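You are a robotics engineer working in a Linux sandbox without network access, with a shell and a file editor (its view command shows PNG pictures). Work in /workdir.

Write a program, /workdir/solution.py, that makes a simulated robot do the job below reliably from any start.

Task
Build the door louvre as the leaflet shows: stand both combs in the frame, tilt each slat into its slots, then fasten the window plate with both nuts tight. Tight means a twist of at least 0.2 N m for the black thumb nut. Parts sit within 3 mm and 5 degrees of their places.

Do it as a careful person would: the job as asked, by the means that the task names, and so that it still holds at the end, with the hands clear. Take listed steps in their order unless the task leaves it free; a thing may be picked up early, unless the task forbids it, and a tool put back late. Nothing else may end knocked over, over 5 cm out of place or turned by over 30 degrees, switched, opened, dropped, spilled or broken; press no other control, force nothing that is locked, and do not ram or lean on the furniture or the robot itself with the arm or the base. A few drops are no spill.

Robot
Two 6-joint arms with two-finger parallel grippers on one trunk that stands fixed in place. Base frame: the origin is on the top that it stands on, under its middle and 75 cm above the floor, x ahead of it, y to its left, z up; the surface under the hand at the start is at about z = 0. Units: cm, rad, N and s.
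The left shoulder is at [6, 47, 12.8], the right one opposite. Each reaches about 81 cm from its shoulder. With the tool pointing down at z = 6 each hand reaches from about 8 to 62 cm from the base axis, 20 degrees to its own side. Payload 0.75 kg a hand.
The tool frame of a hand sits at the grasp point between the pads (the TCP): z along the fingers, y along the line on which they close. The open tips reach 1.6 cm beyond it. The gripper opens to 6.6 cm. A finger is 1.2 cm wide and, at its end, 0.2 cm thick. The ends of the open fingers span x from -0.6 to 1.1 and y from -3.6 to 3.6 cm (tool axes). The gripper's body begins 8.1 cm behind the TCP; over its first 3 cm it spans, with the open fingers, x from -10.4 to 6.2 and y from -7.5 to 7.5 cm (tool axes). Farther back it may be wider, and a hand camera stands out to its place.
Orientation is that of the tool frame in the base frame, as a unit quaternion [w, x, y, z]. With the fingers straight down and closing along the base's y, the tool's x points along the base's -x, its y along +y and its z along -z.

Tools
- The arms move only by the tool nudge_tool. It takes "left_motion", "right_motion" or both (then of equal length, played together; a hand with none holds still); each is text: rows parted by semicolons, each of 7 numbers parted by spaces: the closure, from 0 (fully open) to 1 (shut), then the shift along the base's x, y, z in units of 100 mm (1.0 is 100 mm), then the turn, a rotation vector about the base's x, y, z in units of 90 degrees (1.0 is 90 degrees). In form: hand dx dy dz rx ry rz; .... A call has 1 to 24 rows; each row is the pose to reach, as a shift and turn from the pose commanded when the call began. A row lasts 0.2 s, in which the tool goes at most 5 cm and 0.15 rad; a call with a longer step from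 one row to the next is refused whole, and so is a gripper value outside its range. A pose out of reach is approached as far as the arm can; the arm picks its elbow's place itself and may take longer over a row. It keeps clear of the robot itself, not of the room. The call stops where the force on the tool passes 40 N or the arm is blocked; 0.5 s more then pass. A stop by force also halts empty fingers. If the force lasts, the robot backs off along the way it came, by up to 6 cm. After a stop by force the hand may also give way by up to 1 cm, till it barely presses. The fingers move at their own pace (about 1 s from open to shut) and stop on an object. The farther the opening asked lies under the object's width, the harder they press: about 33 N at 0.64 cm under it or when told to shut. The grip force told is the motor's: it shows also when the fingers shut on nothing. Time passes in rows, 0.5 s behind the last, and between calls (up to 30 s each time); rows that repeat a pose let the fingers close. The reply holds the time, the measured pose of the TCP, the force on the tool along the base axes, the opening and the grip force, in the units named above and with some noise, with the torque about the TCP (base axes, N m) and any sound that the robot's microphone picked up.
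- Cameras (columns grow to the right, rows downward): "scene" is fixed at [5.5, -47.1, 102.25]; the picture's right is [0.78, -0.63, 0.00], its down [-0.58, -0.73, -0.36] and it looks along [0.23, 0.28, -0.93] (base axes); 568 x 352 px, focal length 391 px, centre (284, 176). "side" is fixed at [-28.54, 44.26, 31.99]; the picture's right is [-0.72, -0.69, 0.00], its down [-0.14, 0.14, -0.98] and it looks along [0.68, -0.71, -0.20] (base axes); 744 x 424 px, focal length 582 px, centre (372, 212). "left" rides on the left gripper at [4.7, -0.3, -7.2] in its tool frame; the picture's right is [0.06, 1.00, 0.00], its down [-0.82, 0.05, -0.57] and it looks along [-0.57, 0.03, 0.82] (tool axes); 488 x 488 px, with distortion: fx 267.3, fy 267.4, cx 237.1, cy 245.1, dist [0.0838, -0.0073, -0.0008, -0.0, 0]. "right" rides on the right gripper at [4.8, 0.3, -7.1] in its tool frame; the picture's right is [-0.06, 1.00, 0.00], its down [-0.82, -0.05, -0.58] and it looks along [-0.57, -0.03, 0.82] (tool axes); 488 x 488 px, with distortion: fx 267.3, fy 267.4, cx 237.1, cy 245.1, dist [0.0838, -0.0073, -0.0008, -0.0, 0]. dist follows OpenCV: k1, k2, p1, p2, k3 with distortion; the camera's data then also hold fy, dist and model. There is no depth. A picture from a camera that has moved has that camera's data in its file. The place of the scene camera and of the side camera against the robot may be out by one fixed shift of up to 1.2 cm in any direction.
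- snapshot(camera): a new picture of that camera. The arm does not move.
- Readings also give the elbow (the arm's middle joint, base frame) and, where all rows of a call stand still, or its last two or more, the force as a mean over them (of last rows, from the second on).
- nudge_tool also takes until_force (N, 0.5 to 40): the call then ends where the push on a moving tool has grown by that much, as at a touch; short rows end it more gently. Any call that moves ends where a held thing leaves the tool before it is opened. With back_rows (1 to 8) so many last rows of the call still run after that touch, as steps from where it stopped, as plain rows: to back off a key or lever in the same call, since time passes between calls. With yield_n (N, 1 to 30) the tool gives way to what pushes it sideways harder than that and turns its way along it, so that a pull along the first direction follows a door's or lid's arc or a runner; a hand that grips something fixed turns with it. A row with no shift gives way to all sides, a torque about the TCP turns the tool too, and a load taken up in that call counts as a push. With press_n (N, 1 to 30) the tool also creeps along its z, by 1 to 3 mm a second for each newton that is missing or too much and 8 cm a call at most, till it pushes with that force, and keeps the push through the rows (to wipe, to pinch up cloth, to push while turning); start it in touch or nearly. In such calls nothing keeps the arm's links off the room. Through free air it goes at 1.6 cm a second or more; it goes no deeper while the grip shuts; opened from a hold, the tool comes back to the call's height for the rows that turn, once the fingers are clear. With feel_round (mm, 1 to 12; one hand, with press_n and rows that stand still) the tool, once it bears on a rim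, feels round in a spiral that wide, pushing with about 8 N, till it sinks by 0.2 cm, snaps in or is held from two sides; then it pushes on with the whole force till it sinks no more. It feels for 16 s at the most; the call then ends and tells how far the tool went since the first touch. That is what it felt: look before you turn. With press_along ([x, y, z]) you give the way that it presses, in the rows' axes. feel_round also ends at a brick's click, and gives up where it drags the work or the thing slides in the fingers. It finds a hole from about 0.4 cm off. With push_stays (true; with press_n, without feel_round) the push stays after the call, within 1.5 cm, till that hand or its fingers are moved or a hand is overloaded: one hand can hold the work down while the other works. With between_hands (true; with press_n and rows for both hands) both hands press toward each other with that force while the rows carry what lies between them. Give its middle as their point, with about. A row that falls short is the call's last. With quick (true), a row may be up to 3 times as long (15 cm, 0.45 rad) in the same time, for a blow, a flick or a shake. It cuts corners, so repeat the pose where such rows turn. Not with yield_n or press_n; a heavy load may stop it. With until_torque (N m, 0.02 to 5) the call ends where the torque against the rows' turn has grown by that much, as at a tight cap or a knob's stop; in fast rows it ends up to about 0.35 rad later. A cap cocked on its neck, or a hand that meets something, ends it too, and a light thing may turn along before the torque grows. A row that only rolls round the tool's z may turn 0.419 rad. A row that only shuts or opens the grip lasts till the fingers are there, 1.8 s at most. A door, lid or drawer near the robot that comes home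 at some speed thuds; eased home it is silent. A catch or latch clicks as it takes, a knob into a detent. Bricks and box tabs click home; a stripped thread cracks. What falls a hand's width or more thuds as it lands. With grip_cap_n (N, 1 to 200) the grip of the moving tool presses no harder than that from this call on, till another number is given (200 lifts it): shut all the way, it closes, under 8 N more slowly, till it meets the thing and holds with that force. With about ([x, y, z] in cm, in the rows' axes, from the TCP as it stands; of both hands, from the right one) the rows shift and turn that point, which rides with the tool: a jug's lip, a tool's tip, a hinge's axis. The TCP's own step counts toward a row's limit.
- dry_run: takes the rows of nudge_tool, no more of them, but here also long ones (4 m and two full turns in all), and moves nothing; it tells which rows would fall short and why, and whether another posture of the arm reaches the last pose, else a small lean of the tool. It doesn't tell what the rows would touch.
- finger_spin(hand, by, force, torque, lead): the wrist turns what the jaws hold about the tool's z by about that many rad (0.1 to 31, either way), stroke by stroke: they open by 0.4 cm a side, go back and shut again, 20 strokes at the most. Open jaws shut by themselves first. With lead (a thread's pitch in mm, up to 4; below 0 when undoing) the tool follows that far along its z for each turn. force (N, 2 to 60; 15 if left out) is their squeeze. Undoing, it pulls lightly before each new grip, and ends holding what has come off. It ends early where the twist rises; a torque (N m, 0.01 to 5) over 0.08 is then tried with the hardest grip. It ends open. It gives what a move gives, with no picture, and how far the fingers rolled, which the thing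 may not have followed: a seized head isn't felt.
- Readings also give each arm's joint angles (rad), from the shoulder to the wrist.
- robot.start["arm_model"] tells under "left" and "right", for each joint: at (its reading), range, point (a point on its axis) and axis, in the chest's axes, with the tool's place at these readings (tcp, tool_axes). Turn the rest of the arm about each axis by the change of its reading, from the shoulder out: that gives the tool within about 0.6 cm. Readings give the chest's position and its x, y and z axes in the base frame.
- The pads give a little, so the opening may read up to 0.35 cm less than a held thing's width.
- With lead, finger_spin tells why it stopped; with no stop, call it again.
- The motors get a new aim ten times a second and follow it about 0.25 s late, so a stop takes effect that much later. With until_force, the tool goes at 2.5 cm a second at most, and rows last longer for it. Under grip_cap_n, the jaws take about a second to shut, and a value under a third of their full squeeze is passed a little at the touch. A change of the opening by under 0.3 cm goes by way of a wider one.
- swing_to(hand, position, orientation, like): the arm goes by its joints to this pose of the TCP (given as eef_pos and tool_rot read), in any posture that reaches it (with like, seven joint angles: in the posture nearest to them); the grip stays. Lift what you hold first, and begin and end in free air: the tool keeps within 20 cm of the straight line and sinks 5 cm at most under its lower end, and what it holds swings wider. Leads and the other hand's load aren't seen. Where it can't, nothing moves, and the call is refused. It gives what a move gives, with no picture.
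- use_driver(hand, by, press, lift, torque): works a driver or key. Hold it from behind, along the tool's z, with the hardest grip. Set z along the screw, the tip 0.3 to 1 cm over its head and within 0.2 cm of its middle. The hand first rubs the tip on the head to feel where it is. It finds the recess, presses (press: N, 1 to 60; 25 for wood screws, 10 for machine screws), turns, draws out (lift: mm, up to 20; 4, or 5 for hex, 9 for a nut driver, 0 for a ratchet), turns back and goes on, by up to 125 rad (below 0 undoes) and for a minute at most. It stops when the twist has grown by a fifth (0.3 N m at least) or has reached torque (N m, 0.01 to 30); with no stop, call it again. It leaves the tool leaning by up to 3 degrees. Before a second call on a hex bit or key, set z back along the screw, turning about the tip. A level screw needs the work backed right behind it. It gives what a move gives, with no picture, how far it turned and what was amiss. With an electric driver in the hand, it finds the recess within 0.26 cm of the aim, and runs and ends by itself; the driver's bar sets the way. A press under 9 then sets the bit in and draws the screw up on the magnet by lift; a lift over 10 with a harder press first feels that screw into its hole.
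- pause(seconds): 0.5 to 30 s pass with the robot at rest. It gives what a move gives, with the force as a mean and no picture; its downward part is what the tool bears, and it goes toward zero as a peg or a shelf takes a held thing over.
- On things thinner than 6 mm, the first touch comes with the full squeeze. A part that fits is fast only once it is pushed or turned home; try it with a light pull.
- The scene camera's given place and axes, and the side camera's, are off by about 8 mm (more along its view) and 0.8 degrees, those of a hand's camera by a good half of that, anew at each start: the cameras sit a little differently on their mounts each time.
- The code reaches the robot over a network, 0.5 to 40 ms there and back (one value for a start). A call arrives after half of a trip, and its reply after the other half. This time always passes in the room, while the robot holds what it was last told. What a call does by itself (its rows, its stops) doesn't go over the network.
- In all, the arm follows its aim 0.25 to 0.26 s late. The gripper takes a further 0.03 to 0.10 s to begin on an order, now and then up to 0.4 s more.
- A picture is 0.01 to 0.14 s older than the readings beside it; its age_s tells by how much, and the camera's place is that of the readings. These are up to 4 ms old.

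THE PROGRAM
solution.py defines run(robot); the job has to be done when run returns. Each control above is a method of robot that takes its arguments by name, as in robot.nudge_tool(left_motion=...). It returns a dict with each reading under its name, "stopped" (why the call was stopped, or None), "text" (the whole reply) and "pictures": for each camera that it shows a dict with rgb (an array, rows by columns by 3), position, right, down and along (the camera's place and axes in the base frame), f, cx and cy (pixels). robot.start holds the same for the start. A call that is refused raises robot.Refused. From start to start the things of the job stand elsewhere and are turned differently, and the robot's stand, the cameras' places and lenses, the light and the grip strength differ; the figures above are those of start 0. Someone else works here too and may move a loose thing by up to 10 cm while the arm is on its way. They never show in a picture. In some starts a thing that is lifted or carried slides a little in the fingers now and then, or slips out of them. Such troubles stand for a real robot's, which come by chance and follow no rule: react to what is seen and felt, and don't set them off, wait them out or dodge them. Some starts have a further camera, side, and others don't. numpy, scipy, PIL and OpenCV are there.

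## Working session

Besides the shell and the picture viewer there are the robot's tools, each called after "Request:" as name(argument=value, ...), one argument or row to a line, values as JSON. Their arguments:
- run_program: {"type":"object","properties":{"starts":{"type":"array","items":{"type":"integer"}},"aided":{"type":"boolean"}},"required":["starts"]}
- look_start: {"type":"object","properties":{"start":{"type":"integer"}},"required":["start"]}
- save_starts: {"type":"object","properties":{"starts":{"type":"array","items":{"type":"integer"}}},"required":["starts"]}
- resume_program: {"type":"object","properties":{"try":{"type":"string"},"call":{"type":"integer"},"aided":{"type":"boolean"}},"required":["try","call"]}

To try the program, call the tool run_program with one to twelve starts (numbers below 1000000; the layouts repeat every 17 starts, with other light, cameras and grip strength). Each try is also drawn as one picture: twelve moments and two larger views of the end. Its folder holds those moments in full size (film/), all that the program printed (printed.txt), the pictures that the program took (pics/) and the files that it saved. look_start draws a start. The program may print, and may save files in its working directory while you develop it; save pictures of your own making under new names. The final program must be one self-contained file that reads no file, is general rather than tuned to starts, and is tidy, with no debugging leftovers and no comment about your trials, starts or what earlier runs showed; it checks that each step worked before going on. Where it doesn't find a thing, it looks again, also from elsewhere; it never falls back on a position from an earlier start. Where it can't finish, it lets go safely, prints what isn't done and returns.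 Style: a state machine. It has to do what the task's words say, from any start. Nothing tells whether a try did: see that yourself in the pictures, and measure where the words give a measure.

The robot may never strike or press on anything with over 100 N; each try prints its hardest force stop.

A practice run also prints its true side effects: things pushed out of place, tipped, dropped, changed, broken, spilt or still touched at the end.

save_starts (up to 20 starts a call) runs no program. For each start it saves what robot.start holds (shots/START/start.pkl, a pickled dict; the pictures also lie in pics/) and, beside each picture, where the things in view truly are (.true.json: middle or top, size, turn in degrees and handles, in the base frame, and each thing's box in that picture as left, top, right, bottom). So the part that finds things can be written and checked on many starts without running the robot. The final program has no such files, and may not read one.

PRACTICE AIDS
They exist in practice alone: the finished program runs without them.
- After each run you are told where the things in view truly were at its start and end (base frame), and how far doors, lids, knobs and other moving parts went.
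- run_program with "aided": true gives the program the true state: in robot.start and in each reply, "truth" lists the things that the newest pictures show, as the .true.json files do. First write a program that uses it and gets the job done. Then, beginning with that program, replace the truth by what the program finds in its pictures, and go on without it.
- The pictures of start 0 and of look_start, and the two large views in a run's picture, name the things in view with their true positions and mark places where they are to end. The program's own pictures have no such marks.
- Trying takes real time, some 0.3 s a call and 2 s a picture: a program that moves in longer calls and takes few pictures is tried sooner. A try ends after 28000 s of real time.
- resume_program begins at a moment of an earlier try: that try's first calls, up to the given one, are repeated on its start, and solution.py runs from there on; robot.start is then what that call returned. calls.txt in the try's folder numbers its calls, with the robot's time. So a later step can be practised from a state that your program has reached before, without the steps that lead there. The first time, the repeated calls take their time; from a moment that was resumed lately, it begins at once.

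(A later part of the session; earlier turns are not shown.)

```bash
cd /workdir; cat src/45_search.py src/50_grips.py
```

```text
# ---------------------------------------------------------------------------------------------
# Finding loose parts, wherever and however they have come to lie
# ---------------------------------------------------------------------------------------------

LEVELS = (0.0, BOARD_TOP, BLOCK_TOP, BOARD_TOP + WALL_TOP + 0.1)
HUNCH, LIKELY, SURE = 0.13, 0.24, 0.5


class NutFinder:
    """Finds thumb nuts in a hand camera's picture."""

    CELL = 0.2
    ATTITUDES = [shift(), rx(180)] + [rz(yaw) @ rx(tilt) for tilt in (25, 55, 90, 135) for yaw in range(0, 360, 45)]

    def __init__(self, bench, view, part):
        self.bench, self.view, self.part = bench, view, part
        self.dark = view.is_black & ~(view.is_green | view.is_blue)

    def guesses(self, count):
        """The darkest spots on the levels that a nut can lie on, as (level, pose)."""
        view, board, found, best = self.view, self.bench.board.pose, [], []
        terrain, leaflet = self.bench.terrain(self.part, spare=0), Terrain([(LEAFLET, board)], 0)
        for level in LEVELS:
            grid = np.meshgrid(np.arange(-30, 21, self.CELL), np.arange(-44, 52, self.CELL), level + NUT_FOOT)
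            ground = carry(board, np.stack(grid, -1)[:, :, 0])
            points, heights = carry(inv(view.camera), ground), terrain.under(ground)
            borne = cv2.dilate((np.abs(heights - level) < 0.5).astype(np.uint8), np.ones((9, 9))) > 0
            borne &= (heights < level + 1.6) & (np.linalg.norm(points, axis=2) < 40) & (leaflet.under(ground) == 0)
            dark = (view.at(self.dark, view.project(points)) & view.shows(points)).astype(np.float32)
            inner, outer = (cv2.GaussianBlur(dark, (0, 0), size / self.CELL) for size in (0.7, 1.8))
            score = (inner - outer) * borne
            peaks = (score >= cv2.dilate(score, np.ones((11, 11), np.uint8))) & (score > 0.2)
            found += [(value, level, shift(*point)) for value, point in zip(score[peaks], ground[peaks])]
        for _, level, pose in sorted(found, key=lambda guess: -guess[0]):
            if len(best) < count and all(distance(pose, other) > 1.1 for _, other in best):
                best.append((level, pose))
        return best

    def trials(self, level, pose):
        """The poses to fit from, each with its covariance and a bonus for lying as nuts mostly do."""
        eye = self.view.camera[:3, 3]
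        for attitude in self.ATTITUDES:
            height = level - carry(attitude, NUT.table[:, :3])[:, 2].min()
            place = shift(*eye + (pose[:3, 3] - eye) * (height - eye[2]) / (pose[2, 3] - eye[2])) @ attitude
            if abs(attitude[2, 2]) > 0.99:
                yield place, spread((0.3, 0.3, 0.04), (0.5, 0.5, 0.01)), 0.04 + 0.02 * attitude[2, 2]
            else:
                yield place, spread(0.27, (12, 12, 0.01)), 0.0

    def attempt(self, pose, cov, bonus):
        """Fits the nut from this pose; gives the share of its edges that agree, and the trial to go on with."""
        fit = self.bench.measure(self.view, self.part, cov, pose, 20)
        return fit.matched.sum() / max(fit.visible.sum(), 0.18 * len(NUT.table)) + bonus, fit.pose, cov, bonus

    def stands_out(self, pose):
        """How well a nut at this pose has its own colour, and another one round it, from 0 to 1."""
        view, pose = self.view, inv(self.view.camera) @ pose
        pixels = view.project(carry(pose, NUT.table[:, :3]))
        low, high = np.clip([pixels.min(0) - 6, pixels.max(0) + 7], 0, view.size).astype(int)
        window = slice(low[1], high[1]), slice(low[0], high[0])
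        grid = np.stack(np.meshgrid(np.arange(low[0], high[0]), np.arange(low[1], high[1])), -1)
        rays, screens = view.rays(grid), self.bench.bodies(view, self.bench.known(self.part))
        mask = view.hidden(rays * 200, [(NUT, pose)]).reshape(grid.shape[:2]).astype(np.uint8)
        seen = ~view.hidden(rays * pose[2, 3] * 0.97, screens).reshape(mask.shape) & (view.blocked[window] == 0)
        inside = (cv2.erode(mask, np.ones((3, 3))) > 0) & seen
        band = (cv2.dilate(mask, np.ones((9, 9))) > cv2.dilate(mask, np.ones((5, 5)))) & seen
        if not inside.any() or not band.any():
            return 0.0
        logs, weight = np.log(view.soft[window] + 20 * view.light), inside.astype(np.float32)[..., None]
        own = cv2.GaussianBlur(logs * weight, (0, 0), 3) / (cv2.GaussianBlur(weight, (0, 0), 3)[..., None] + 1e-6)
        change = np.linalg.norm(logs - own - 0.6 * (logs - own).mean(2, keepdims=True), axis=2)
        return (self.dark[window] & (change < 0.22))[inside].mean() * (change > 0.09)[band].mean()

    def candidates(self):
        """The best fits near each guess, as (merit, pose), the likeliest first."""
        others, found = [other.pose for other in self.bench.known(self.part) if other.shape is NUT], []
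        for level, guess in self.guesses(6):
            fits = [self.attempt(*trial) for trial in self.trials(level, guess)]
            for count in (6, 3, 2):
                fits = sorted((fit for fit in fits if fit[0] > 0.4), key=lambda fit: -fit[0])[:count]
                fits = [max(fit, self.attempt(*fit[1:]), key=lambda fit: fit[0]) for fit in fits]
            found += [(share + 0.5 * (self.stands_out(pose) - 1), pose) for share, pose, *_ in fits
                      if all(distance(pose, other) > 2.2 for other in others)]
        return sorted(found, key=lambda fit: -fit[0])

    def find(self):
        """Where a nut shows, as (merit, pose), once on each line of sight."""
        eye, found = self.view.camera[:3, 3], []
        for merit, pose in self.candidates():
            sight = unit(pose[:3, 3] - eye)
            if merit > 0.73 and all(np.linalg.norm(np.cross(sight, other[:3, 3] - eye)) > 1.2 for _, other in found):
                found.append((merit, pose))
        return found


class Clues:
    """A picture's edges, however faint, that none of the known things accounts for."""

    BINS = 12

    def __init__(self, bench, view, part):
        self.view, self.eye = view, view.camera[:3, 3]
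        self.bodies = bench.bodies(view, [*bench.known(part), Part(MARKS, bench.board.pose)])
        own_colour = view.is_blue if part.shape.blue else ~(view.is_green | view.is_blue)
        self.foreign = cv2.erode((~own_colour).astype(np.uint8), np.ones((3, 3))) > 0
        logs = np.log(cv2.GaussianBlur(view.rgb, (0, 0), 1.1) + 100 * view.light)
        logs += 2 * cv2.GaussianBlur(logs - logs.mean(2, keepdims=True), (0, 0), 1.0)
        gx, gy = (cv2.Sobel(logs, cv2.CV_32F, *order) * 500 for order in ((1, 0), (0, 1)))
        grain = np.percentile(np.hypot(gx, gy).max(2)[view.blocked == 0], 25)
        found = cv2.Canny(gx.astype(np.int16), gy.astype(np.int16), 2.2 * grain, 3.5 * grain, L2gradient=True)
        _, chain, sizes, _ = cv2.connectedComponentsWithStats(found)
        found = (found > 0) & (sizes[chain, cv2.CC_STAT_AREA] > 14) & (view.blocked == 0)
        found &= cv2.erode(self.foreign.astype(np.uint8), np.ones((5, 5))) == 0
        angle = 0.5 * np.arctan2((2 * gx * gy).sum(2), (gx * gx - gy * gy).sum(2)) + np.pi / 2
        self.explained = self.known_edges()
        found &= ~np.take_along_axis(self.explained, self.bin(angle)[None], 0)[0]
        found[0, 0] = True
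        pixels, angles = np.argwhere(found)[:, ::-1], angle[found]
        self.rays, onward = (unit(view.rays(pixels + step * np.c_[np.cos(angles), np.sin(angles)]))
                             @ view.camera[:3, :3].T for step in (0, 1))
        self.planes, self.nearest = unit(np.cross(self.rays, onward)), []
        for k in range(self.BINS):
            mine = np.abs(np.sin(angles - k * np.pi / self.BINS)) < 0.3
            mine[0] = True
            free = np.ones(found.shape, np.uint8)
            free[found] = ~mine
            label = cv2.distanceTransformWithLabels(free, cv2.DIST_L2, 3, labelType=cv2.DIST_LABEL_PIXEL)[1]
            self.nearest.append(np.flatnonzero(mine)[label - 1])
        self.nearest = np.array(self.nearest, np.int32)

    def bin(self, angle):
        return np.round(angle * self.BINS / np.pi).astype(int) % self.BINS

    def known_edges(self):
        """For each direction, the pixels on the known things' edges."""
        masks, rows = np.zeros((self.BINS, *self.foreign.shape), np.uint8), self.view.outline(self.bodies)
        for a, b in zip(*(self.view.project(rows[:, :3] + reach * rows[:, 3:6]) for reach in (-0.5, 0.5))):
            for k in self.bin(np.arctan2(*(b - a)[::-1]) + np.array([-0.26, 0, 0.26])):
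                cv2.line(masks[k], np.round(a).astype(int).tolist(), np.round(b).astype(int).tolist(), 1, 4)
        return masks > 0

    def match(self, points, along):
        """For points on edges: how much the picture can tell of each, and the ray to the nearest such edge."""
        into = inv(self.view.camera)
        local, ahead = carry(into, points), carry(into, points + 0.01 * along)
        pixels = self.view.project(local)
        step = self.view.project(ahead) - pixels
        u, v = np.moveaxis(np.clip(np.round(pixels).astype(int), 0, self.view.size - 1), -1, 0)
        k = self.bin(np.arctan2(step[..., 1], step[..., 0]))
        return self.view.shows(local) & ~self.explained[k, v, u], self.rays[self.nearest[k, v, u]]

    def against(self, points):
        """The share of these points on a face that show another colour than the part's."""
        local = carry(inv(self.view.camera), points)
        return (self.view.shows(local) & self.view.at(self.foreign, self.view.project(local))).mean(-1)


class SheetFinder:
    """Finds a comb, a slat or the plate by the clues of several pictures, in any attitude."""

    def __init__(self, bench, part, clues, barred):
        self.bench, self.part, self.clues, self.rng = bench, part, clues, np.random.default_rng(len(clues))
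        self.terrain = bench.terrain(part, spare=0)
        twins = [other.pose for other in bench.known(part) if other.shape is part.shape]
        self.barred = np.reshape([pose[:3, 3] for pose in twins + barred], (-1, 3))
        face = part.shape.table[part.shape.table[:, 8] > 0.5]
        face = face[self.rng.permutation(len(face))]
        self.half, self.rim, self.along = face[0, 2], face[:, :3] * (1, 1, 0), face[:, 3:6]
        long = np.abs(face[:, 3]) > 0.99
        self.anchors = self.rim[long]
        self.inside = self.anchors - self.rng.uniform(0.5, 1.7, (long.sum(), 1)) * face[long, 9:12]

    def seeds(self, clues, count):
        """Poses that put one of the part's long edges on an edge in the picture; the first third lie flat."""
        rng, flat = self.rng, np.arange(count) < count / 3
        level = rng.choice(LEVELS, count)
        edge = rng.integers(len(clues.rays), size=count)
        rays, planes = clues.rays[edge], clues.planes[edge]
        level_way = unit(np.cross(planes, EZ)) * rng.choice((-1, 1), (count, 1))
        x = unit(level_way + np.cross(planes, level_way) * (rng.normal(0, 0.18, count) * ~flat)[:, None])
        y = unit(np.cross(EZ, x))
        roll = np.where(flat, np.pi * rng.integers(2, size=count), rng.uniform(0, 2 * np.pi, count))[:, None]
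        y = y * np.cos(roll) + np.cross(x, y) * np.sin(roll)
        poses = np.tile(np.eye(4), (count, 1, 1))
        poses[:, :3, :3] = np.stack([x, y, np.cross(x, y)], -1)
        anchor = np.einsum("nij,nj->ni", poses[:, :3, :3], rng.choice(self.anchors, count))
        height = level + self.half + anchor[:, 2] - (poses[:, 2, :3] @ self.rim[:40].T).min(1)
        reach = (height - clues.eye[2]) / np.minimum(rays[:, 2], -0.01)
        poses[:, :3, 3] = clues.eye + rays * reach[:, None] - anchor
        keep = (reach > 5) & (reach < 45)
        keep[keep] = self.oddness(poses[keep], 25) < 0.3
        return poses[keep], flat[keep]

    @staticmethod
    def spread_out(poses, points):
        return points @ poses[:, :3, :3].transpose(0, 2, 1) + poses[:, None, :3, 3]

    def oddness(self, poses, count):
        """What speaks against poses: the part would be off the bench, sunk in, or not held up on every side."""
        points = self.spread_out(poses, np.vstack([self.rim[:count], self.inside[:count]]))
        air, offsets = points[..., 2] - self.terrain.under(points), (points - poses[:, None, :3, 3]) * (1, 1, 0)
        along = unit(poses[:, None, :3, 0] * (1, 1, 0))
        afloat = np.max([np.where((offsets * side).sum(-1) > -0.4, air, 9).min(1)
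                         for way in (along, np.cross(EZ, along)) for side in (way, -way)], 0)
        x, y, _ = carry(inv(self.bench.board.pose), poses[:, :3, 3]).T
        astray = (x > BOARD_HALF[0]) | (y < -44) | (cdist(poses[:, :3, 3], self.barred) < 1).any(1)
        return 0.15 * np.clip(afloat - 0.5, 0, 5) + 0.1 * np.clip(-0.3 - air.min(1), 0, 4) + 9 * astray

    def weigh(self, poses, count, reach, clues, occlude=False):
        """How far the clues speak for each pose, and the equations of a step towards the edges that they show."""
        support, normal_eq, pull = 0, 0, 0
        along = self.along[:count] @ poses[:, :3, :3].transpose(0, 2, 1)
        for clue in clues:
            facing = (unit(clue.eye - poses[:, :3, 3]) * poses[:, :3, 2]).sum(1)
            face = (self.half * np.sign(facing)[:, None] * poses[:, :3, 2])[:, None]
            points = self.spread_out(poses, self.rim[:count]) + face
            tells, rays = clue.match(points, along)
            if occlude:
                local = carry(inv(clue.view.camera), points).reshape(-1, 3)
                tells &= ~clue.view.hidden(local * 0.97, clue.bodies).reshape(tells.shape)
            pixel = np.linalg.norm(points - clue.eye, axis=-1) / clue.view.focal[0]
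            sight = unit(points - clue.eye)
            normal = np.cross(sight, along)
            tells = tells * np.linalg.norm(normal, axis=-1) * np.minimum(0.08 / pixel, 1)
            tells *= np.minimum(0.4 + 1.5 * np.abs(facing), 1)[:, None]
            near = 1 / (1 + ((rays - sight) ** 2).sum(-1) * (clue.view.focal[0] / reach) ** 2)
            off_colour = clue.against(self.spread_out(poses, self.inside[:12])) * np.abs(poses[:, 2, 2])
            support += (tells * (near - 0.45)).mean(1) - 0.4 * off_colour
            normal = unit(normal)
            across = np.concatenate([normal, np.cross(points - poses[:, None, :3, 3], normal)], -1)
            weighted = across * (tells * near ** 2)[..., None]
            normal_eq += weighted.transpose(0, 2, 1) @ across
            pull += (weighted * ((normal * rays).sum(-1) * pixel * clue.view.focal[0])[..., None]).sum(1)
        return support, normal_eq, pull

    def likeliest(self):
        """The best fit, as (merit, pose)."""
        poses = [] if self.part.pose is None else [self.part.pose]
        flat = [abs(pose[2, 2]) > 0.9999 for pose in poses]
        for clue in self.clues[-2:]:
            seeds, lying = self.seeds(clue, 120000)
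            best = np.argsort(-self.weigh(seeds, 30, 5, [clue])[0])[:1500]
            poses, flat = poses + list(seeds[best]), flat + list(lying[best])
        poses, flat = np.array(poses), np.array(flat)
        for keep, count, reach in ((3000, 40, 7), (1500, 40, 5), (800, 60, 4), (400, 60, 3), (200, 90, 3),
                                   (100, 130, 2), (100, 200, 2), (60, 200, 2)):
            support, normal_eq, pull = self.weigh(poses, count, reach, self.clues, keep < 100)
            merit = support * np.where(flat, 1.08, 1) - self.oddness(poses, count)
            best = np.argsort(-merit)[:keep]
            poses, flat, merit = poses[best], flat[best], merit[best]
            stiff = np.array([0.1, 0.1, 0.1, 1, 1, 1]) + 1e7 * flat[:, None] * (0, 0, 1, 1, 1, 0)
            step = np.linalg.solve(normal_eq[best] + stiff[:, None] * np.eye(6), pull[best, :, None])[..., 0]
            poses[:, :3, :3] = Rotation.from_rotvec(step[:, 3:]).as_matrix() @ poses[:, :3, :3]
            poses[:, :3, 3] += step[:, :3]
        return merit[0], poses[0]

    def find(self):
        """Where the part may be, as (merit, pose); older clues are dropped if the newest speak against them."""
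        merit, pose = self.likeliest()
        if len(self.clues) > 1 and self.weigh(pose[None], 200, 2, self.clues[-1:], True)[0] < -0.05:
            del self.clues[:-1]
            merit, pose = self.likeliest()
        return [(merit, pose)] if merit > HUNCH else []


# ---------------------------------------------------------------------------------------------
# Grips: poses of the tool in a part's frame
# ---------------------------------------------------------------------------------------------

def edge_grip(at, depth=0.0, lean=0.0):
    """From the part's +z side, closing across its y, with the fingertips this far past its middle plane."""
    return shift(at) @ ry(lean) @ shift(z=-depth) @ DOWN @ shift(*-TIP)


def pinch(at, height, lean):
    """From the part's +y side, closing on its faces."""
    return shift(at, height) @ rz(lean) @ axes(-EX, -EZ, -EY) @ shift(*-TIP)


def wheel_grip(depth=0.0, lean=0.0):
    """Across a nut's wheel, whose middle then lies on the tool's axis."""
    return ry(lean) @ shift(z=TIP[2] - depth) @ DOWN


class Blade:
    """How a comb or a slat is handled.

    It is picked by its edges, held on edge by the left hand and pinched by the right one, which
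    slides it down its own y into its seat. The grips hold for any of its flips. Leeway is how far
    the pinch may be off along y, entry how far from its seat the blade first meets the frame or
    the combs.
    """

    def __init__(self, thickness, picks, hold, pinched, leeway, entry):
        self.thickness, self.picks, self.hold, self.held = thickness, picks, hold, rx(180) @ edge_grip(hold, 1.0)
        self.pinched, self.leeway, self.entry = pinched, leeway, entry


BLADES = {COMB: Blade(0.3, (0.05, -2.1, -4.25), 4.35, pinch(0, 0.2, 0), (-0.85, 0.85), 4.4),
          SLAT: Blade(0.2, (-1.0, -3.0), 3.0, pinch(-1.7, 0.95, 15), (-0.55, 0.35), 3.7)}
BAR_GRIP = shift(0, np.mean(BAR)) @ edge_grip(-0.4)
FLIPS = {COMB: HALF_TURNS[:2], SLAT: HALF_TURNS, PLATE: HALF_TURNS}
WIDTHS = {COMB: 2 * COMB_HALF[1], SLAT: 2 * SLAT_HALF[1], PLATE: BAR[1] - BAR[0], NUT: 2 * NUT_RADIUS}


def pick_grips(shape, side):
    """The grips with which a hand may pick a part up, as (cost, grip, width, limits).

    The limits are the least room that the hand needs over the ground, and the least and the most
    depth that the fingertips go on from the grip.
    """
    width, leans = WIDTHS[shape], (0, 12, -12, 24, -24)
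    if shape is NUT:
        return [(abs(lean) / 15 + 3 * (side == "left"), rz(yaw) @ wheel_grip(0, lean), width, (0.3, 0, 0.65))
                for yaw in range(0, 360, 15) for lean in range(-180, 180, 10)]
    if shape is PLATE:
        return [(0, flip @ BAR_GRIP, width, (-0.5, 0.5, 0.5)) for flip in FLIPS[shape] if side == "right"]
    blade = BLADES[shape]
    if side == "left":
        return [(abs(lean) / 60, flip @ rx(180) @ edge_grip(blade.hold, 0, lean), width, (-0.5, 0.5, 1.0))
                for flip in FLIPS[shape] for lean in leans]
    grips = []
    for flip, (rank, at), lean in itertools.product(FLIPS[shape], enumerate(blade.picks), leans):
        cost = 0.5 + abs(lean) / 60 + 0.1 * rank
        grips += [(cost, flip @ edge_grip(at, 0, lean), width, (-0.5, 0.5, 1.0)),
                  (cost + abs(lean) / 30, flip @ pinch(at, width / 2 - 0.6, lean), blade.thickness, (0, 0, 0.4))]
    return grips


def near_seat(shape):
    """The ways a part can sit in its seat or short of it, as (offset, covariance)."""
    if shape in BLADES:
        return [(shift(y=out), spread((0.1, 0.4, 0.05), (1, 1, 1 + out))) for out in range(4)]
    if shape is NUT:
        return [(shift(z=out), spread((0.05, 0.05, 0.3), (1, 1, 0.01))) for out in (0, 0.7)]
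    perched = [shift(z=0.65) @ ry(3), shift(z=0.65) @ ry(-3), shift(z=1.3)]
    return [(shift(), spread(0.1, 0.5))] + [(offset, spread((0.3, 0.3, 0.2), (3, 1, 2))) for offset in perched]
```

```bash
cd /workdir; sed -n 1,380p src/60_job.py
```

```text
# ---------------------------------------------------------------------------------------------
# The job
# ---------------------------------------------------------------------------------------------

class Job:
    """The state machine. Each state does one thing, checks it and returns the next state.

    locate > survey > choose > [search > [shove]] > pick > ... > check > done > choose ... > finish
        comb, slat: [show] > [relay] > hand_over > gauge > stand or slot > slide_home
        plate:      lay
        nut:        [set_down > pick] > thread > check > run_down > check > tighten
    A state that fails raises Trouble, which leads to recover, and in the end to give_up.
    """

    PATIENCE = 10
    TIGHT, AMPLE = 0.225, 0.33

    def __init__(self, robot):
        self.robot, self.body = robot, Body(robot)
        self.left, self.right = self.body.arms
        self.bench = Bench(robot, self.body)
        self.steps = ([(COMB, seat) for seat in COMB_SEATS] + [(SLAT, seat) for seat in SLAT_SEATS]
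                      + [(PLATE, PLATE_SEAT)] + [(NUT, seat) for seat in NUT_SEATS])
        self.part, self.lost_at = None, None
        self.start_afresh()

    def start_afresh(self):
        """Mistakes are places where the part was not, fumbles places where the fingers missed it."""
        self.mistakes, self.fumbles, self.clues = [], [], []
        self.setbacks, self.rounds, self.down, self.twist = 0, 0, False, 0

    def run(self, state):
        while state and self.setbacks < self.PATIENCE + 3:
            try:
                state = state()
            except (Trouble, self.robot.Refused, ValueError, cv2.error) as trouble:
                print("Setback in %s: %s" % (state.__name__, trouble))
                self.setbacks += 1
                remedy = getattr(trouble, "remedy", None) or self.recover
                state = remedy if self.setbacks < self.PATIENCE else self.give_up
        left = [NAMES[shape] for shape, _ in self.steps]
        print("Not done: " + ", ".join("%d x %s" % (left.count(name), name) for name in dict.fromkeys(left))
              if left else "The louvre is built and both nuts are tight.")

    # What the states share -----------------------------------------------------------------

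    @property
    def seat(self):
        return self.bench.frame.pose @ self.steps[0][1]

    @property
    def blade(self):
        return BLADES[self.part.shape]

    @staticmethod
    def best(options, lack):
        """The cheapest of (cost, ...) options."""
        option = min(options, key=lambda option: option[0], default=None)
        if option is None:
            raise Trouble(lack)
        return option[1:]

    def swing(self, path, pose):
        return path.swing(pose, self.bench.terrain())

    def swing_both(self, left, right):
        self.body.move(self.swing(self.left.path(), left), self.swing(self.right.path(), right))

    def aside(self, arm, y):
        """The path that takes an arm clear of work at this y."""
        y = max(20, y + 26) if arm is self.left else min(-30, y - 26)
        return self.swing(arm.path().fingers(arm.OPEN), shift(27, y, 18) @ DOWN)

    def go(self, arm, pose):
        """Takes one arm to the pose and the other out of its way."""
        path = arm.path() if arm.load else arm.path().fingers(arm.OPEN)
        self.body.move(self.swing(path, pose), self.aside(self.body.other(arm), pose[1, 3]))

    def close_on(self, arm, width):
        self.body.grip(arm, 0)
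        if not self.holds(arm, width):
            raise Trouble("the fingers did not close on the part")

    def squeeze(self, arm, width, pose):
        """Takes the part with the tool at about this pose; the closing fingers draw it to their middle."""
        aside, self.clues = (inv(pose) @ self.part.pose)[1, 3], []
        self.close_on(arm, width)
        self.part.give_to(arm)
        self.part.grip[1, 3], self.lost_at = aside, None

    @staticmethod
    def holds(arm, width):
        return max(width - 0.45, 0.03) < arm.width < width + 0.2

    def sight(self, view, cov, share=0.7, points=20):
        """Measures how the part sits in the fingers."""
        if not self.bench.update(view, self.part, cov, share, points):
            raise Trouble("the part does not show in the fingers")

    def flip_for(self, nominal):
        """The flip of the held part in which its grip is most like the nominal one."""
        return max(FLIPS[self.part.shape], key=lambda flip: np.trace((self.part.grip @ flip @ nominal)[:3, :3]))

    def lose(self, how):
        """Forgets where the part is, so that it will be searched for from where it surely was last."""
        self.part.give_to(None)
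        self.lost_at, self.part.pose = self.part.pose[:3, 3] if self.lost_at is None else self.lost_at, None
        return Trouble(how)

    # States: finding things ----------------------------------------------------------------

    def locate(self):
        """Finds the kitting board; if need be with the hands out of the way, or from the side."""
        pictures = self.robot.start["pictures"]
        view = View(pictures["scene"])
        if self.setbacks:
            self.swing_both(shift(30, 50, 26) @ DOWN, shift(30, -72, 26) @ DOWN)
            view = self.bench.picture("side" if "side" in pictures and self.setbacks % 3 == 0 else "scene")
        board = find_board(view)
        if board is None:
            raise Trouble("the kitting board does not show")
        self.bench.lay_out(board)
        return self.survey

    def survey(self):
        """Calibrates both arms on a round of looks at the board."""
        bench, arms = self.bench, self.body.arms
        mounted, looks = dict.fromkeys(arms, False), dict.fromkeys(arms, 0)
        for arm in arms:
            arm.calibration = Calibration(arm.linkage, arm.calibration.nominal_mount)
        for poses in (None, (shift(-6, 32, 12), shift(0, -2, 14) @ rx(-30)),
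                      (shift(-9, 25, 14) @ rx(-45), shift(-2, -6, 14) @ rx(35)),
                      (shift(-6, 36, 14) @ rz(-40), shift(0, 0, 14) @ rz(-90))):
            if poses:
                self.swing_both(*(bench.board.pose @ pose @ DOWN for pose in poses))
            for arm in arms:
                view = bench.picture(arm.side)
                mounted[arm] = mounted[arm] or bench.learn_mount(arm, view)
                looks[arm] += bench.look(arm, view).calibrated
        if min(looks.values()) < 2:
            raise Trouble("the hand cameras do not show the kit where the fixed camera does")
        self.setbacks = 0
        return self.choose

    def choose(self):
        """Takes up the leaflet's next step, with the nearest part that suits it."""
        if not self.steps:
            return self.finish
        loose = [part for part in self.bench.parts if part.shape is self.steps[0][0] and part.seat is None]
        self.part = min(loose, key=lambda part: np.inf if part.pose is None else distance(part.pose, self.seat))
        self.lost_at = carry(self.bench.board.pose, (-15, 8, 0)) if self.part.pose is None else None
        return self.search if self.part.pose is None else self.pick

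    def viewpoints(self, spot, eyes):
        """The ways to look down on a spot, as (cost, arm, pose); at a hunch, away from these eyes and facing it."""
        terrain, hand, turned = self.bench.terrain(), hand_points(Arm.OPEN), 15 * ((self.setbacks + 1) % 3 - 1)
        for arm, yaw, lean, tilt in itertools.product(self.body.arms, (0, -35, 35), range(-45, 16, 15), (0, -25, 25)):
            pose = shift(*spot[:2], 2) @ rz(yaw + turned) @ rx(tilt) @ ry(lean) @ DOWN @ shift(z=-13 if eyes else -16)
            cloud, margin, eye = carry(pose, hand), arm.margin(pose), pose @ arm.calibration.mount()
            cost = (arm is self.left) + abs(yaw) / 50 + abs(lean) / 40 + abs(tilt) / 40 - 4 * min(margin, 0.3)
            if eyes:
                facing = abs(unit((inv(self.part.pose) @ eye)[:3, 3])[2])
                cost -= 0.2 * min(12, *(distance(eye, other) for other in eyes)) + 4 * min(facing, 0.5)
            if margin > 0.05 and terrain.clearance(cloud) > 2 and not crowding(cloud):
                yield cost, arm, pose

    def sightings(self, view):
        """Where the part may be, as (merit, pose), but for places that have twice proved wrong."""
        part, bench = self.part, self.bench
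        barred = [a for a in self.mistakes if sum(distance(a, b) < 1.5 for b in self.mistakes) > 1]
        if part.shape is NUT:
            return [(merit, pose) for merit, pose in NutFinder(bench, view, part).find()
                    if all(distance(pose, other) > 1.5 for other in barred)]
        self.clues = self.clues[-4:] + [Clues(bench, view, part)]
        return SheetFinder(bench, part, self.clues, barred).find()

    def find(self, view):
        """Moves the part to where it shows, best where it was, and tells how clearly; notes the other nut too."""
        part, found = self.part, self.sightings(view)

        def near(pose):
            return part.pose is not None and distance(pose, part.pose) < 2.5

        if part.pose is not None and not any(near(pose) and merit > LIKELY for merit, pose in found):
            fit = self.bench.measure(view, part, spread(0.25, 3), tries=120)
            found += [(LIKELY, fit.pose)] if fit.good(0.77, 25) else []
        if not found:
            return 0
        merit, part.pose = max(found, key=lambda sighting: sighting[0] + 0.3 * near(sighting[1]))
        part.on_rest = False
        for other in self.bench.parts:
            if other.shape is part.shape is NUT and other.pose is None:
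                other.pose = next((pose for _, pose in found if distance(pose, part.pose) > 2.2), None)
        return merit

    def look_round(self, spot):
        """Looks at a spot, and at a hunch from further sides; tells whether the part has shown."""
        eyes, self.clues = [], []
        for need in (SURE, SURE, SURE, LIKELY):
            options = list(self.viewpoints(spot, eyes))
            if not options:
                break
            arm, pose = self.best(options, "")
            self.go(arm, pose)
            merit = self.find(self.bench.look(arm))
            if merit >= need:
                return True
            if not merit:
                break
            spot, eyes = self.part.pose[:3, 3], eyes + [arm.camera]
        if self.part.pose is not None:
            self.mistakes.append(self.part.pose)
            self.lose("")
        return False

    def search(self):
        """Looks for the part where it was last, then farther and farther from there."""
        spots = carry(self.bench.board.pose, list(itertools.product((-19, -4, 11), range(-44, 45, 22), (0,))))
        for spot in [self.lost_at, *sorted(spots, key=lambda spot: np.linalg.norm(spot - self.lost_at))]:
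            if self.look_round(spot):
                return self.pick
        self.mistakes, self.setbacks = [], self.setbacks + 1
        raise Trouble("the %s is nowhere to be seen" % NAMES[self.part.shape])

    # States: taking a part and putting it down ---------------------------------------------

    def picks(self):
        """The ways to take the part as it lies, as (cost, arm, pose, width); the fingertips may press on the ground."""
        shape, terrain = self.part.shape, self.bench.terrain(self.part, spare=0.2)
        for arm in self.body.arms:
            for cost, grip, width, (least_room, shallowest, deepest) in pick_grips(shape, arm.side):
                pose = self.part.pose @ grip
                if pose[2, 2] > -0.5:
                    continue
                hand = hand_points(width + 1.2)
                room = terrain.clearance(carry(pose, hand) - 0.12 * (TIP[2] - hand[:, 2:]) * EZ)
                if room > least_room:
                    depth = room + 0.1 - max(least_room, 0)
                    pose = pose @ shift(z=np.clip(depth, shallowest, deepest))
                    margin = arm.margin(pose, pose @ shift(z=-6), shift(z=2) @ pose @ shift(z=-4))
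                    cost += 1.5 * max(crowding(carry(pose @ shift(z=-back), hand)) for back in (0, 6))
                    cost += 4 * max(-room, 0) - min(depth, deepest) - 4 * min(margin, 0.2) - 0.05 * margin
                    if margin > 0:
                        yield cost + 0.05 * pose[0, 0], arm, pose, width

    def pick(self):
        """Looks at the part from close by and, once it lies as expected, takes it."""
        part, bench = self.part, self.bench
        for _ in range(4):
            if part.shape is NUT and np.linalg.norm(gap(part.pose, self.seat)[:2]) < 0.6:
                return self.check
            options = list(self.picks())
            if not options or sum(distance(part.pose, fumble) < 0.5 for fumble in self.fumbles) > 1:
                raise Trouble("no hand can take the part as it lies", self.shove)
            arm, pose, width = self.best(options, "")
            self.go(arm, pose @ shift(z=-6))
            before, view = part.pose, bench.look(arm)
            resting = part.on_rest and bench.update(view, part, spread((0.3, 0.3, 0.03), (0.3, 0.3, 3)), 0.8)
            if not resting and self.find(view) < LIKELY:
                self.mistakes.append(before)
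                part.pose = before
                raise self.lose("the part is not where it was")
            if part.shape is NUT:
                part.pose = part.pose @ turn(EZ * rotvec(inv(part.pose) @ before)[2])
            elif part.shape is not COMB:
                part.pose = max((part.pose @ flip for flip in HALF_TURNS),
                                key=lambda pose: np.trace((inv(before) @ pose)[:3, :3]))
            if difference(before, part.pose, 7) < 1:
                break
        pose, pinching = part.pose @ inv(before) @ pose, width < WIDTHS[part.shape]
        path = arm.path().fingers(width + 1.3).wait(3 * pinching).line(pose @ shift(z=-2.5))
        if part.shape is NUT:
            self.body.approach(path, pose, pose[:3, 2], 0.15)
        else:
            self.body.push(path.line(pose, 1.0))
        self.fumbles.append(part.pose)
        self.squeeze(arm, width, pose)
        self.fumbles.pop()
        self.body.move(arm.path().by(2 * (-pose[:3, 2] if pinching else EZ), 1.0).back(4, 2.0))
        return self.carry_on

    def shoves(self):
        """The ways for shut fingers to push the part to free, level ground, as (cost, arm, first pose, last pose)."""
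        part, bench, hand = self.part, self.bench, hand_points(0)
        terrain, roomy = bench.terrain(part, spare=0.2), bench.terrain(part, spare=1.0)
        points, middle = carry(part.pose, part.shape.table[:, :3]), part.pose[:3, 3]
        for heading, length in itertools.product(range(0, 360, 15), (3, 5, 7)):
            way, (ahead, aside, _) = rz(heading)[:3, 0], carry(rz(-heading), points - middle).T
            rear = ahead[np.abs(aside) < 0.5].min()
            top = points[(np.abs(aside) < 0.5) & (ahead < rear + 0.5), 2].max()
            track = middle + np.linspace(rear - 1.3, rear + length, 12)[:, None] * way
            track[:, 2] = max(top - 0.6, terrain.under(track).max() - 0.3)
            barrier = -terrain.clearance(points + np.linspace(0, length * way, 8)[1:, None]).min()
            cost = np.ptp(roomy.under(points + length * way)) + 2 * max(barrier, 0.2) + 0.05 * length
            cost += 0.02 * np.linalg.norm(track[-1] - bench.board.pose[:3, 3])
            for arm, yaw in itertools.product(self.body.arms, (0, -60, 60)) if track[0, 2] < top - 0.3 else ():
                poses = [shift(*point) @ rz(yaw) @ DOWN @ shift(*-TIP) for point in track]
                clouds, margin = np.array([carry(pose, hand) for pose in poses]), arm.margin(poses[0], poses[-1])
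                if margin > 0.05 and terrain.clearance(clouds).min() > -0.45 and not crowding(clouds).any():
                    yield cost - min(margin, 0.3) + abs(yaw) / 600, arm, poses[0], poses[-1]

    def shove(self):
        """Pushes a part that cannot be taken as it lies to a better place."""
        options, self.fumbles = list(self.shoves()), []
        self.mistakes.append(self.part.pose)
        if options:
            arm, first, last = self.best(options, "")
            self.go(arm, shift(z=5) @ first)
            self.body.grip(arm, 0)
            self.body.push(arm.path().line(first, 0.7).line(last, 0.5), until_force=20)
            self.body.push(arm.path().by(5 * EZ))
            self.lost_at = self.part.pose[:3, 3] + gap(first, last)[:3]
        self.lose("")
        return self.search

    def carry_on(self):
        """Goes on according to which hand holds the part, and how."""
        part, arm = self.part, self.part.holder
        if part.shape is NUT:
            return self.thread if arm is self.right and part.grip[2, 2] < -0.75 else self.set_down
        if part.shape is PLATE:
            return self.lay
        if arm is self.left:
            return self.hand_over
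        return self.show if self.holds(arm, self.blade.thickness) else self.relay

    def resting_places(self):
        """The ways to put the held part down on a free, level spot, as (cost, pose of the tool)."""
        part, arm = self.part, self.part.holder
        terrain, points = self.bench.terrain(spare=0.3), carry(part.grip, part.shape.table[:, :3])
        hand, radius = hand_points(arm.width + 1), np.abs(part.shape.table[:, :2]).max() + 1.7
        ring = np.c_[np.vstack([disc(0, 0, radius * size) for size in (0.3, 0.65, 1)]), np.zeros(48)]
        for spot in carry(self.bench.board.pose, list(itertools.product(range(-20, 8, 3), range(-36, 45, 4), (0,)))):
            heights = terrain.under(spot + ring)
            reach = self.right.margin(shift(*spot[:2], 4) @ DOWN)
            if part.shape is NUT and (np.ptp(heights) > 0.1 or reach < 0.2):
                continue
            for yaw, lean in itertools.product(range(-180, 180, 45), range(-40, 51, 10) if part.shape is NUT else (0,)):
                pose = rz(yaw) @ ry(lean) @ DOWN
                pose = shift(*(spot - (pose @ part.grip)[:3, 3])) @ pose
                pose = shift(z=-terrain.clearance(carry(pose, points))) @ pose
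                tilt = np.arccos(np.clip((pose @ part.grip)[2, 2], -1, 1)) * (part.shape is NUT)
                cloud = carry(pose, hand)
                lift = max(0, 0.1 - terrain.clearance(cloud))
                if lift < 0.8 and not crowding(cloud):
                    cost = tilt + lift + 0.3 * np.ptp(heights) + 0.003 * difference(pose, arm.pose, 5)
                    yield cost, shift(z=lift) @ pose

    def put_down(self):
        arm = self.part.holder
        options = sorted(self.resting_places(), key=lambda option: option[0])
        pose = next((pose for _, pose in options if arm.margin(pose, shift(z=5) @ pose) > 0.1), None)
        if pose is None:
            raise Trouble("there is no place to put the part down")
        self.go(arm, shift(z=5) @ pose)
        self.body.push(arm.path().line(shift(z=1) @ pose).line(pose, 0.3))
        self.part.give_to(None)
        self.body.grip(arm, arm.width + 1.0)
        self.body.push(arm.path().back(4))

    def set_down(self):
        """Puts down a part that is held the wrong way, a nut upright and within the right hand's reach."""
        self.put_down()
        self.lose("")
        self.rounds += 1
        if self.rounds > 3:
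            raise Trouble("the part keeps lying the wrong way")
        return self.search

    # States: combs and slats ---------------------------------------------------------------

    def stations(self, flip, grips):
        """Where to hold the blade on edge for the hands to have these grips; after a setback, before a new backdrop."""
        terrain, wish = self.bench.terrain(spare=0.5), (0, 12, -12, -24)[self.setbacks % 4]
        for x, y, z, yaw in itertools.product((24, 27, 30), (-15, -12, -9), (13.5, 15.5), (0, -12, 12, -24, 24)):
            pose = shift(x, y, z) @ rz(yaw) @ rx(90)
            tools = [(arm, pose @ grip) for arm, grip in grips]
            margin = min(arm.margin(tool, tool @ shift(z=-6)) for arm, tool in tools)
```

```bash
cd /workdir; sed -n 381,720p src/60_job.py
```

```text
            room = min(terrain.clearance(carry(tool, hand_points(5))) for _, tool in tools)
            yield (-min(margin, 0.3) - 0.2 * min(room, 1.0) + 0.002 * abs(yaw - wish)
                   + 0.004 * np.linalg.norm(pose[:3, 3] - (27, -12, 13.5)), pose @ inv(flip))

    def meet(self, taker, flip, grip, width, *later):
        """Holds the blade out to the other hand, which stops short of this grip."""
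        part, giver = self.part, self.part.holder
        place, = self.best(self.stations(flip, [(giver, inv(part.grip @ flip)), (taker, grip), *later]), "")
        self.body.move(self.swing(giver.path(), place @ inv(part.grip)),
                       self.swing(taker.path().fingers(width + 1.8), place @ flip @ grip @ shift(z=-6.5)))

    def sight_twice(self, own, other):
        """Measures the held blade in its own hand's picture and in the other hand's, starting with either."""
        part, outcomes = self.part, []
        into = adjoint(inv(part.grip) @ shift(*TIP))
        sliding = into @ spread((0.5, 0.12, 0.4), (3, 7, 2)) @ into.T
        for first, second in ((own, other), (other, own)):
            lead = self.bench.measure(first, part, sliding, tries=120)
            follow = self.bench.measure(second, part, lead.cov + spread((0.15, 0.12, 0.22), 0.8), lead.pose, 120)
            outcomes.append((lead, follow) if first is own else (follow, lead))
        mine, theirs = max(outcomes, key=lambda fits: fits[0].share + fits[1].share + 0.1 * (fits is outcomes[0]))
        if not (theirs.good(0.75) or mine.good(0.55, 20)):
            raise Trouble("the part does not show in the fingers")
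        part.pose = theirs.pose if theirs.good(0.75) else mine.pose

    def pass_on(self, taker, flip, grip, width, *later):
        """The other hand takes the held blade with this grip."""
        part, giver = self.part, self.part.holder
        self.meet(taker, flip, grip, width, *later)
        self.sight_twice(self.bench.look(giver), self.bench.look(taker))
        pose = part.pose @ flip @ grip
        self.body.approach(taker.path().line(pose @ shift(z=-3), 2.0), pose, pose[:3, 2], 0.25)
        self.squeeze(taker, width, pose)
        self.body.grip(giver, giver.width + 1.7)
        self.body.move(giver.path().back(2.5, 1.25).fingers(giver.OPEN).back(3 if giver is self.left else 6, 2.0))

    def relay(self):
        """The left hand takes the blade by its edges."""
        flip = self.flip_for(DOWN if self.right.width > 1 else self.blade.pinched)
        self.pass_on(self.left, flip, self.blade.held, WIDTHS[self.part.shape], (self.right, self.blade.pinched))
        return self.hand_over

    def hand_over(self):
        """The right hand pinches the blade."""
        self.pass_on(self.right, self.flip_for(self.blade.held), self.blade.pinched, self.blade.thickness)
        return self.gauge

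    def show(self):
        """Brings the pinched blade before the left camera again."""
        self.meet(self.left, self.flip_for(self.blade.pinched), self.blade.held, self.left.OPEN)
        return self.gauge

    def level_in_pinch(self):
        """Between the pads a blade can only lie in their middle plane."""
        grip = self.part.grip
        normal = EY * np.sign(grip[1, 2])
        self.part.grip = axes(grip[:3, 0] * (1, 0, 1), grip[:3, 1] * (1, 0, 1), normal, grip[:3, 3] * (1, 0, 1))

    def pinch_error(self):
        """How far the fingertips are from their place on the blade, along the blade's axes."""
        nominal = self.blade.pinched
        return gap(nominal @ shift(*TIP), inv(self.part.grip @ self.flip_for(nominal)) @ shift(*TIP))

    def gauge(self):
        """The left camera measures how the blade sits in the pinch."""
        self.sight(self.bench.look(self.left), spread((0.5, 0.5, 0.2), (2, 2, 6)), 0.64)
        self.level_in_pinch()
        along, out, *_, turned = self.pinch_error()
        deepest, shallowest = self.blade.leeway
        if abs(along) > 0.8 or not deepest < out < shallowest or abs(turned) > 10 * DEG:
            raise Trouble("the part sits askew in the pinch", self.relay)
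        return self.stand if self.part.shape is COMB else self.slot

    def tool_for(self, offset):
        """The right tool's pose with the blade at this offset from its seat."""
        if self.part.shape is COMB:
            return self.seat @ offset @ inv(self.part.grip)
        pinched = inv(self.part.grip @ self.flip_for(self.blade.pinched))
        flip = max(HALF_TURNS[:2], key=lambda flip: self.right.margin(self.seat @ flip @ pinched))
        return self.seat @ offset @ flip @ pinched

    def back_out(self, how):
        self.body.push(self.right.path().line(self.tool_for(shift(y=self.blade.entry + 2)), 0.7))
        return Trouble(how)

    def take_aim(self):
        """The right camera sees the frame, and the pinched blade edge on."""
        view = self.bench.follow_frame(self.bench.look(self.right))
        self.bench.update(view, self.part, spread((0.02, 0.02, 0.06), (0.2, 0.4, 0.1)), 0.5, 15)
        return 0.12 * ((self.setbacks + 1) % 3 - 1)

    def stand(self):
        """Starts the comb in its grooves: the left end first and against its back, then the right end."""
        part, arm, body, bench, entry = self.part, self.right, self.body, self.bench, self.blade.entry
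        corner = shift(-COMB_HALF[0], -COMB_HALF[1])

        def tool(along, out, aside, tilt):
            return self.tool_for(shift(along, out, aside) @ corner @ rz(tilt) @ inv(corner))

        def watch():
            seen = bench.update(bench.look(self.left), part, spread((0.2, 0.3, 0.1), (0.5, 0.5, 3)))
            self.level_in_pinch()
            return seen

        lookout = shift(*self.seat[:2, 3] - (7.75, -21), 8.2) @ rz(-45) @ ry(-25) @ DOWN
        body.move(self.swing(arm.path(), tool(0, entry + 4, 0, 0)).line(tool(0.2, entry + 1.3, 0, 2.5)),
                  self.swing(self.left.path().by(6 * EY, 3.0), lookout))
        watch()
        aside = self.take_aim()
        body.approach(arm.path(), tool(0.2, entry + 0.3, aside, 2.5), -EZ, 0.12)
        body.push(arm.path().line(tool(0.2, entry - 0.8, aside, 2.5), 0.3)
                  .line(tool(-0.15, entry - 0.8, aside, 2.5), 0.12).wait()
                  .line(tool(-0.12, entry - 0.85, aside, 1.2), 0.1)
                  .line(tool(-0.1, entry - 0.9, aside, 0), 0.1)
                  .line(tool(0, entry - 1.3, 0, 0), 0.2))
        seen, off = watch(), untwist(inv(self.seat) @ part.pose)
        if not seen or off[1] > entry - 0.8 or abs(off[5]) > 1.5 * DEG:
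            raise self.back_out("the comb caught on the frame")
        return self.slide_home

    def slot(self):
        """Starts the slat in its slots."""
        arm, body, entry, way = self.right, self.body, self.blade.entry, -self.seat[:3, 1]
        body.move(self.swing(arm.path(), self.tool_for(shift(y=entry + 4))).line(self.tool_for(shift(y=entry + 1.3))),
                  self.aside(self.left, self.seat[1, 3] + 15))
        aside = self.take_aim()
        body.approach(arm.path(), self.tool_for(shift(0, entry + 0.3, aside)), way, 0.15)
        if body.push(arm.path().line(self.tool_for(shift(0, entry - 1.6, aside)), 0.4)) @ way < -0.5:
            raise self.back_out("the slat caught on the combs")
        return self.slide_home

    def slide_home(self):
        """Slides the blade down as far as the fingers have room, and lets go."""
        part, arm, body, way = self.part, self.right, self.body, -self.seat[:3, 1]
        room = 0.8 if self.steps[0][1] is SLAT_SEATS[0] else 0.25
        short = -0.15 if part.shape is COMB else room + max(0, -0.15 - self.pinch_error()[1])
        if body.push(arm.path().line(self.tool_for(shift(y=short)), 0.5), until_force=14) @ way < -0.5:
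            raise self.back_out("the part did not slide home")
        part.give_to(None)
        body.grip(arm, self.blade.thickness + 0.55)
        body.push(arm.path().by(-3.5 * way, 1.0).by(-2 * way, 2.0))
        return self.check

    def repinch(self):
        """Pinches a blade that stands short of its seat."""
        arm, blade = self.right, self.blade
        pose = max((self.part.pose @ flip @ blade.pinched for flip in HALF_TURNS[:2]), key=arm.margin)
        self.go(arm, pose @ shift(z=-5))
        self.body.approach(arm.path().fingers(blade.thickness + 0.7).wait(4), pose @ shift(z=-1.3), pose[:3, 2], 0.15)
        self.body.push(arm.path().line(pose, 0.4))
        self.squeeze(arm, blade.thickness, pose)
        self.level_in_pinch()
        return self.slide_home

    # States: the plate and the nuts --------------------------------------------------------

    def settle(self, seated, top, bottom):
        """Lowers the held part over the studs' tops, feeling round; gives how high above its seat it stays."""
        arm = self.right
        self.body.approach(arm.path(), shift(z=top + 0.3) @ seated, -EZ, 0.15)
        path = arm.path().line(shift(z=top - 0.15) @ seated, 0.25)
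        for row in range(22):
            path.to(shift(*(0.04 + 0.012 * row) * rz(45 * row)[:2, 0], top - 0.15 - 0.005 * row) @ seated)
        self.body.push(path)
        self.body.push(arm.path().line(shift(z=bottom) @ seated, 0.25))
        return arm.miss(seated)[2]

    def release(self):
        self.part.give_to(None)
        self.body.grip(self.right, WIDTHS[self.part.shape] + 1.0)
        self.body.push(self.right.path().by(3 * EZ, 1.0))

    def lay(self):
        """Lays the plate over the studs."""
        part, arm = self.part, self.right
        part.grip = part.grip @ self.flip_for(BAR_GRIP)
        for height, cov in ((6, spread((0.5, 0.1, 0.3), (2, 5, 1))), (2.6, spread((0.1, 0.1, 0.15), (1, 1.5, 0.5)))):
            self.go(arm, shift(z=height) @ self.seat @ inv(part.grip))
            self.sight(self.bench.follow_frame(self.bench.look(arm)), cov)
        if self.settle(self.seat @ inv(part.grip), 1.25, 0) > 0.42:
            self.body.push(arm.path().by(3 * EZ, 0.7))
            raise Trouble("the plate did not go over the studs")
        self.release()
        return self.check

    def thread(self):
        """Puts the nut on its stud, down to where the thread begins, and lets go."""
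        part, arm = self.part, self.right
        axis = unit(part.grip[:3, 2] * (1, 0, 1))
        part.grip = axes(np.cross(EY, axis), EY, axis, part.grip[:3, 3] * (1, 0, 1))
        terrain, hand = self.bench.terrain(), hand_points(arm.width)

        def room(seat):
            pose = shift(z=1.5) @ seat @ inv(part.grip)
            return min(arm.margin(pose), 0.25) + min(terrain.clearance(carry(pose, hand)), 0)

        seat = max((shift(*self.seat[:3, 3]) @ rz(yaw) for yaw in sorted(range(-150, 181, 30), key=abs)), key=room)
        self.go(arm, shift(z=3) @ seat @ inv(part.grip))
        view = self.bench.follow_frame(self.bench.look(arm))
        self.sight(view, spread((0.25, 0.1, 0.25), (1.5, 10, 0.01)), 0.48, 15)
        if part.grip[2, 2] > -0.7:
            raise Trouble("the nut sits askew in the fingers", self.set_down)
        seat[:3, 3] = self.seat[:3, 3]
        if self.settle(seat @ inv(part.grip), 1.1, THREADED - 0.45) > THREADED + 0.27:
            self.body.push(arm.path().by(2.5 * EZ, 0.7))
            raise Trouble("the nut did not go over the stud")
        self.release()
        self.rounds, self.down, self.twist = 0, False, 0
        return self.check

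    def straddle(self, height, aside):
        """Brings the open fingers round the stud, their tips this high over the plate and this far off its axis."""
        arm, pose = self.right, shift(*self.seat[:3, 3] - (0, 0, NUT_FOOT - height)) @ DOWN @ shift(-aside, 0, -TIP[2])
        path = self.swing(arm.path().fingers(WIDTHS[NUT] + 1.2), pose @ shift(z=-3))
        self.body.approach(path, pose, -EZ, 0.15)

    def stroke(self, way):
        """Turns the nut as far as the wrist goes; tells whether it resisted."""
        arm, body = self.right, self.body
        body.roll(arm, -2.8 * way)
        self.close_on(arm, WIDTHS[NUT])
        resisted = body.roll(arm, 2.8 * way, until_torque=0.12 if way > 0 else 0.8)
        body.grip(arm, WIDTHS[NUT] + 1.2)
        return resisted

    def run_down(self):
        """Turns the nut stroke by stroke until it resists; one that came tight too high up is eased first."""
        self.straddle(0.9, 0)
        if self.twist > self.TIGHT:
            self.stroke(-1)
        self.twist, self.down = 0, any(self.stroke(1) for _ in range(9))
        self.body.push(self.right.path().by(3.5 * EZ, 1.0))
        if not self.down:
            raise Trouble("the nut does not run down", self.check)
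        return self.check

    def tighten(self):
        """Turns the nut in small steps and measures the twist, until that is ample or the fingers slip."""
        arm, body, twists = self.right, self.body, [0]
        self.straddle(0.4, 0.15)
        self.close_on(arm, WIDTHS[NUT])
        start, angle = arm.pose, arm.linkage.backward(arm.command)[5]
        for step in range(1, 16):
            body.roll(arm, angle + 0.05 * step)
            twists.append(arm.torque)
            self.twist = max(self.twist, np.mean(twists[-2:]))
            if self.twist > self.AMPLE or np.linalg.norm(arm.miss(start)[:2]) > 0.55:
                break
        body.grip(arm, WIDTHS[NUT] + 1.2)
        body.push(arm.path().by(3.5 * EZ, 1.0))
        if self.twist < self.TIGHT:
            self.down = self.twist > 0.1
            raise Trouble("the nut took a twist of only %.2f N m" % self.twist, self.check)
        return self.check

    # States: checking, recovering and ending -----------------------------------------------

    def check(self):
        """Looks whether the part is in its seat, or on the way there; if need be from a second side."""
        part, arm, bench, shape = self.part, self.right, self.bench, self.part.shape
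        for back, aside in ((5, 4 * (shape is SLAT)), (8, 9)):
            self.go(arm, shift(*self.seat[:2, 3] - (back, aside), 16) @ DOWN)
            view = bench.follow_frame(bench.look(arm))
            fits = [bench.measure(view, part, cov, self.seat @ offset) for offset, cov in near_seat(shape)]
            fit = max(fits, key=lambda fit: (fit.share + 0.05 * (fit is fits[0])) * (fit.matched.sum() >= 25))
            if fit.good(0.65, 25):
                break
        else:
            part.pose = self.seat
            raise self.lose("the part is not in its seat")
        part.pose, off = fit.pose, untwist(inv(self.seat) @ fit.pose)
        if shape is NUT:
            if self.twist < self.TIGHT:
                return self.tighten if self.down else self.run_down
            home = off[2] < 0.2
        else:
            home = np.linalg.norm(off[:3]) < 0.25 and np.linalg.norm(off[3:]) < 3 * DEG
        if not home:
            remedy = {NUT: self.run_down, PLATE: self.pick}.get(shape, self.repinch)
            raise Trouble("the part is short of its seat", remedy)
        return self.done

    def done(self):
        self.part.pose = self.seat
        self.part.seat = self.steps.pop(0)[1]
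        self.start_afresh()
        return self.choose

    def free_hands(self):
        """Notes whether the part is still held, and draws back the hands that do not hold it."""
        part = self.part
        if part and part.holder and part.holder.width <= 0.03:
            part.give_to(None)
        for arm in self.body.arms:
            if not arm.load and arm.width < arm.OPEN - 0.3:
                self.body.grip(arm, arm.width + 0.7 if arm.opening < 0.1 else arm.width)
                self.body.push(arm.path().back(5))

    def recover(self):
        """Takes stock after a setback and picks the state to go on with."""
        part, was_held = self.part, self.part and self.part.holder
        self.free_hands()
        if part is None:
            return self.locate
        if part.holder:
            widths = (WIDTHS[part.shape], self.blade.thickness) if part.shape in BLADES else (WIDTHS[part.shape],)
            sound = any(self.holds(part.holder, width) for width in widths) and self.setbacks % 5
            return self.carry_on if sound else self.set_down
        if part.pose is None:
            return self.search
        if distance(part.pose, self.seat) < 4:
            return self.check
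        if was_held or self.setbacks > 1:
            self.lose("")
            return self.search
        part.on_rest = False
        return self.pick

    def give_up(self):
        """Puts down what is held."""
        self.free_hands()
        if self.part and self.part.holder:
            self.put_down()
        return self.finish

    def finish(self):
        """Takes both hands clear of the work."""
        self.body.move(self.aside(self.left, 0), self.aside(self.right, -24))


def run(robot):
    job = Job(robot)
    job.run(job.locate)
```

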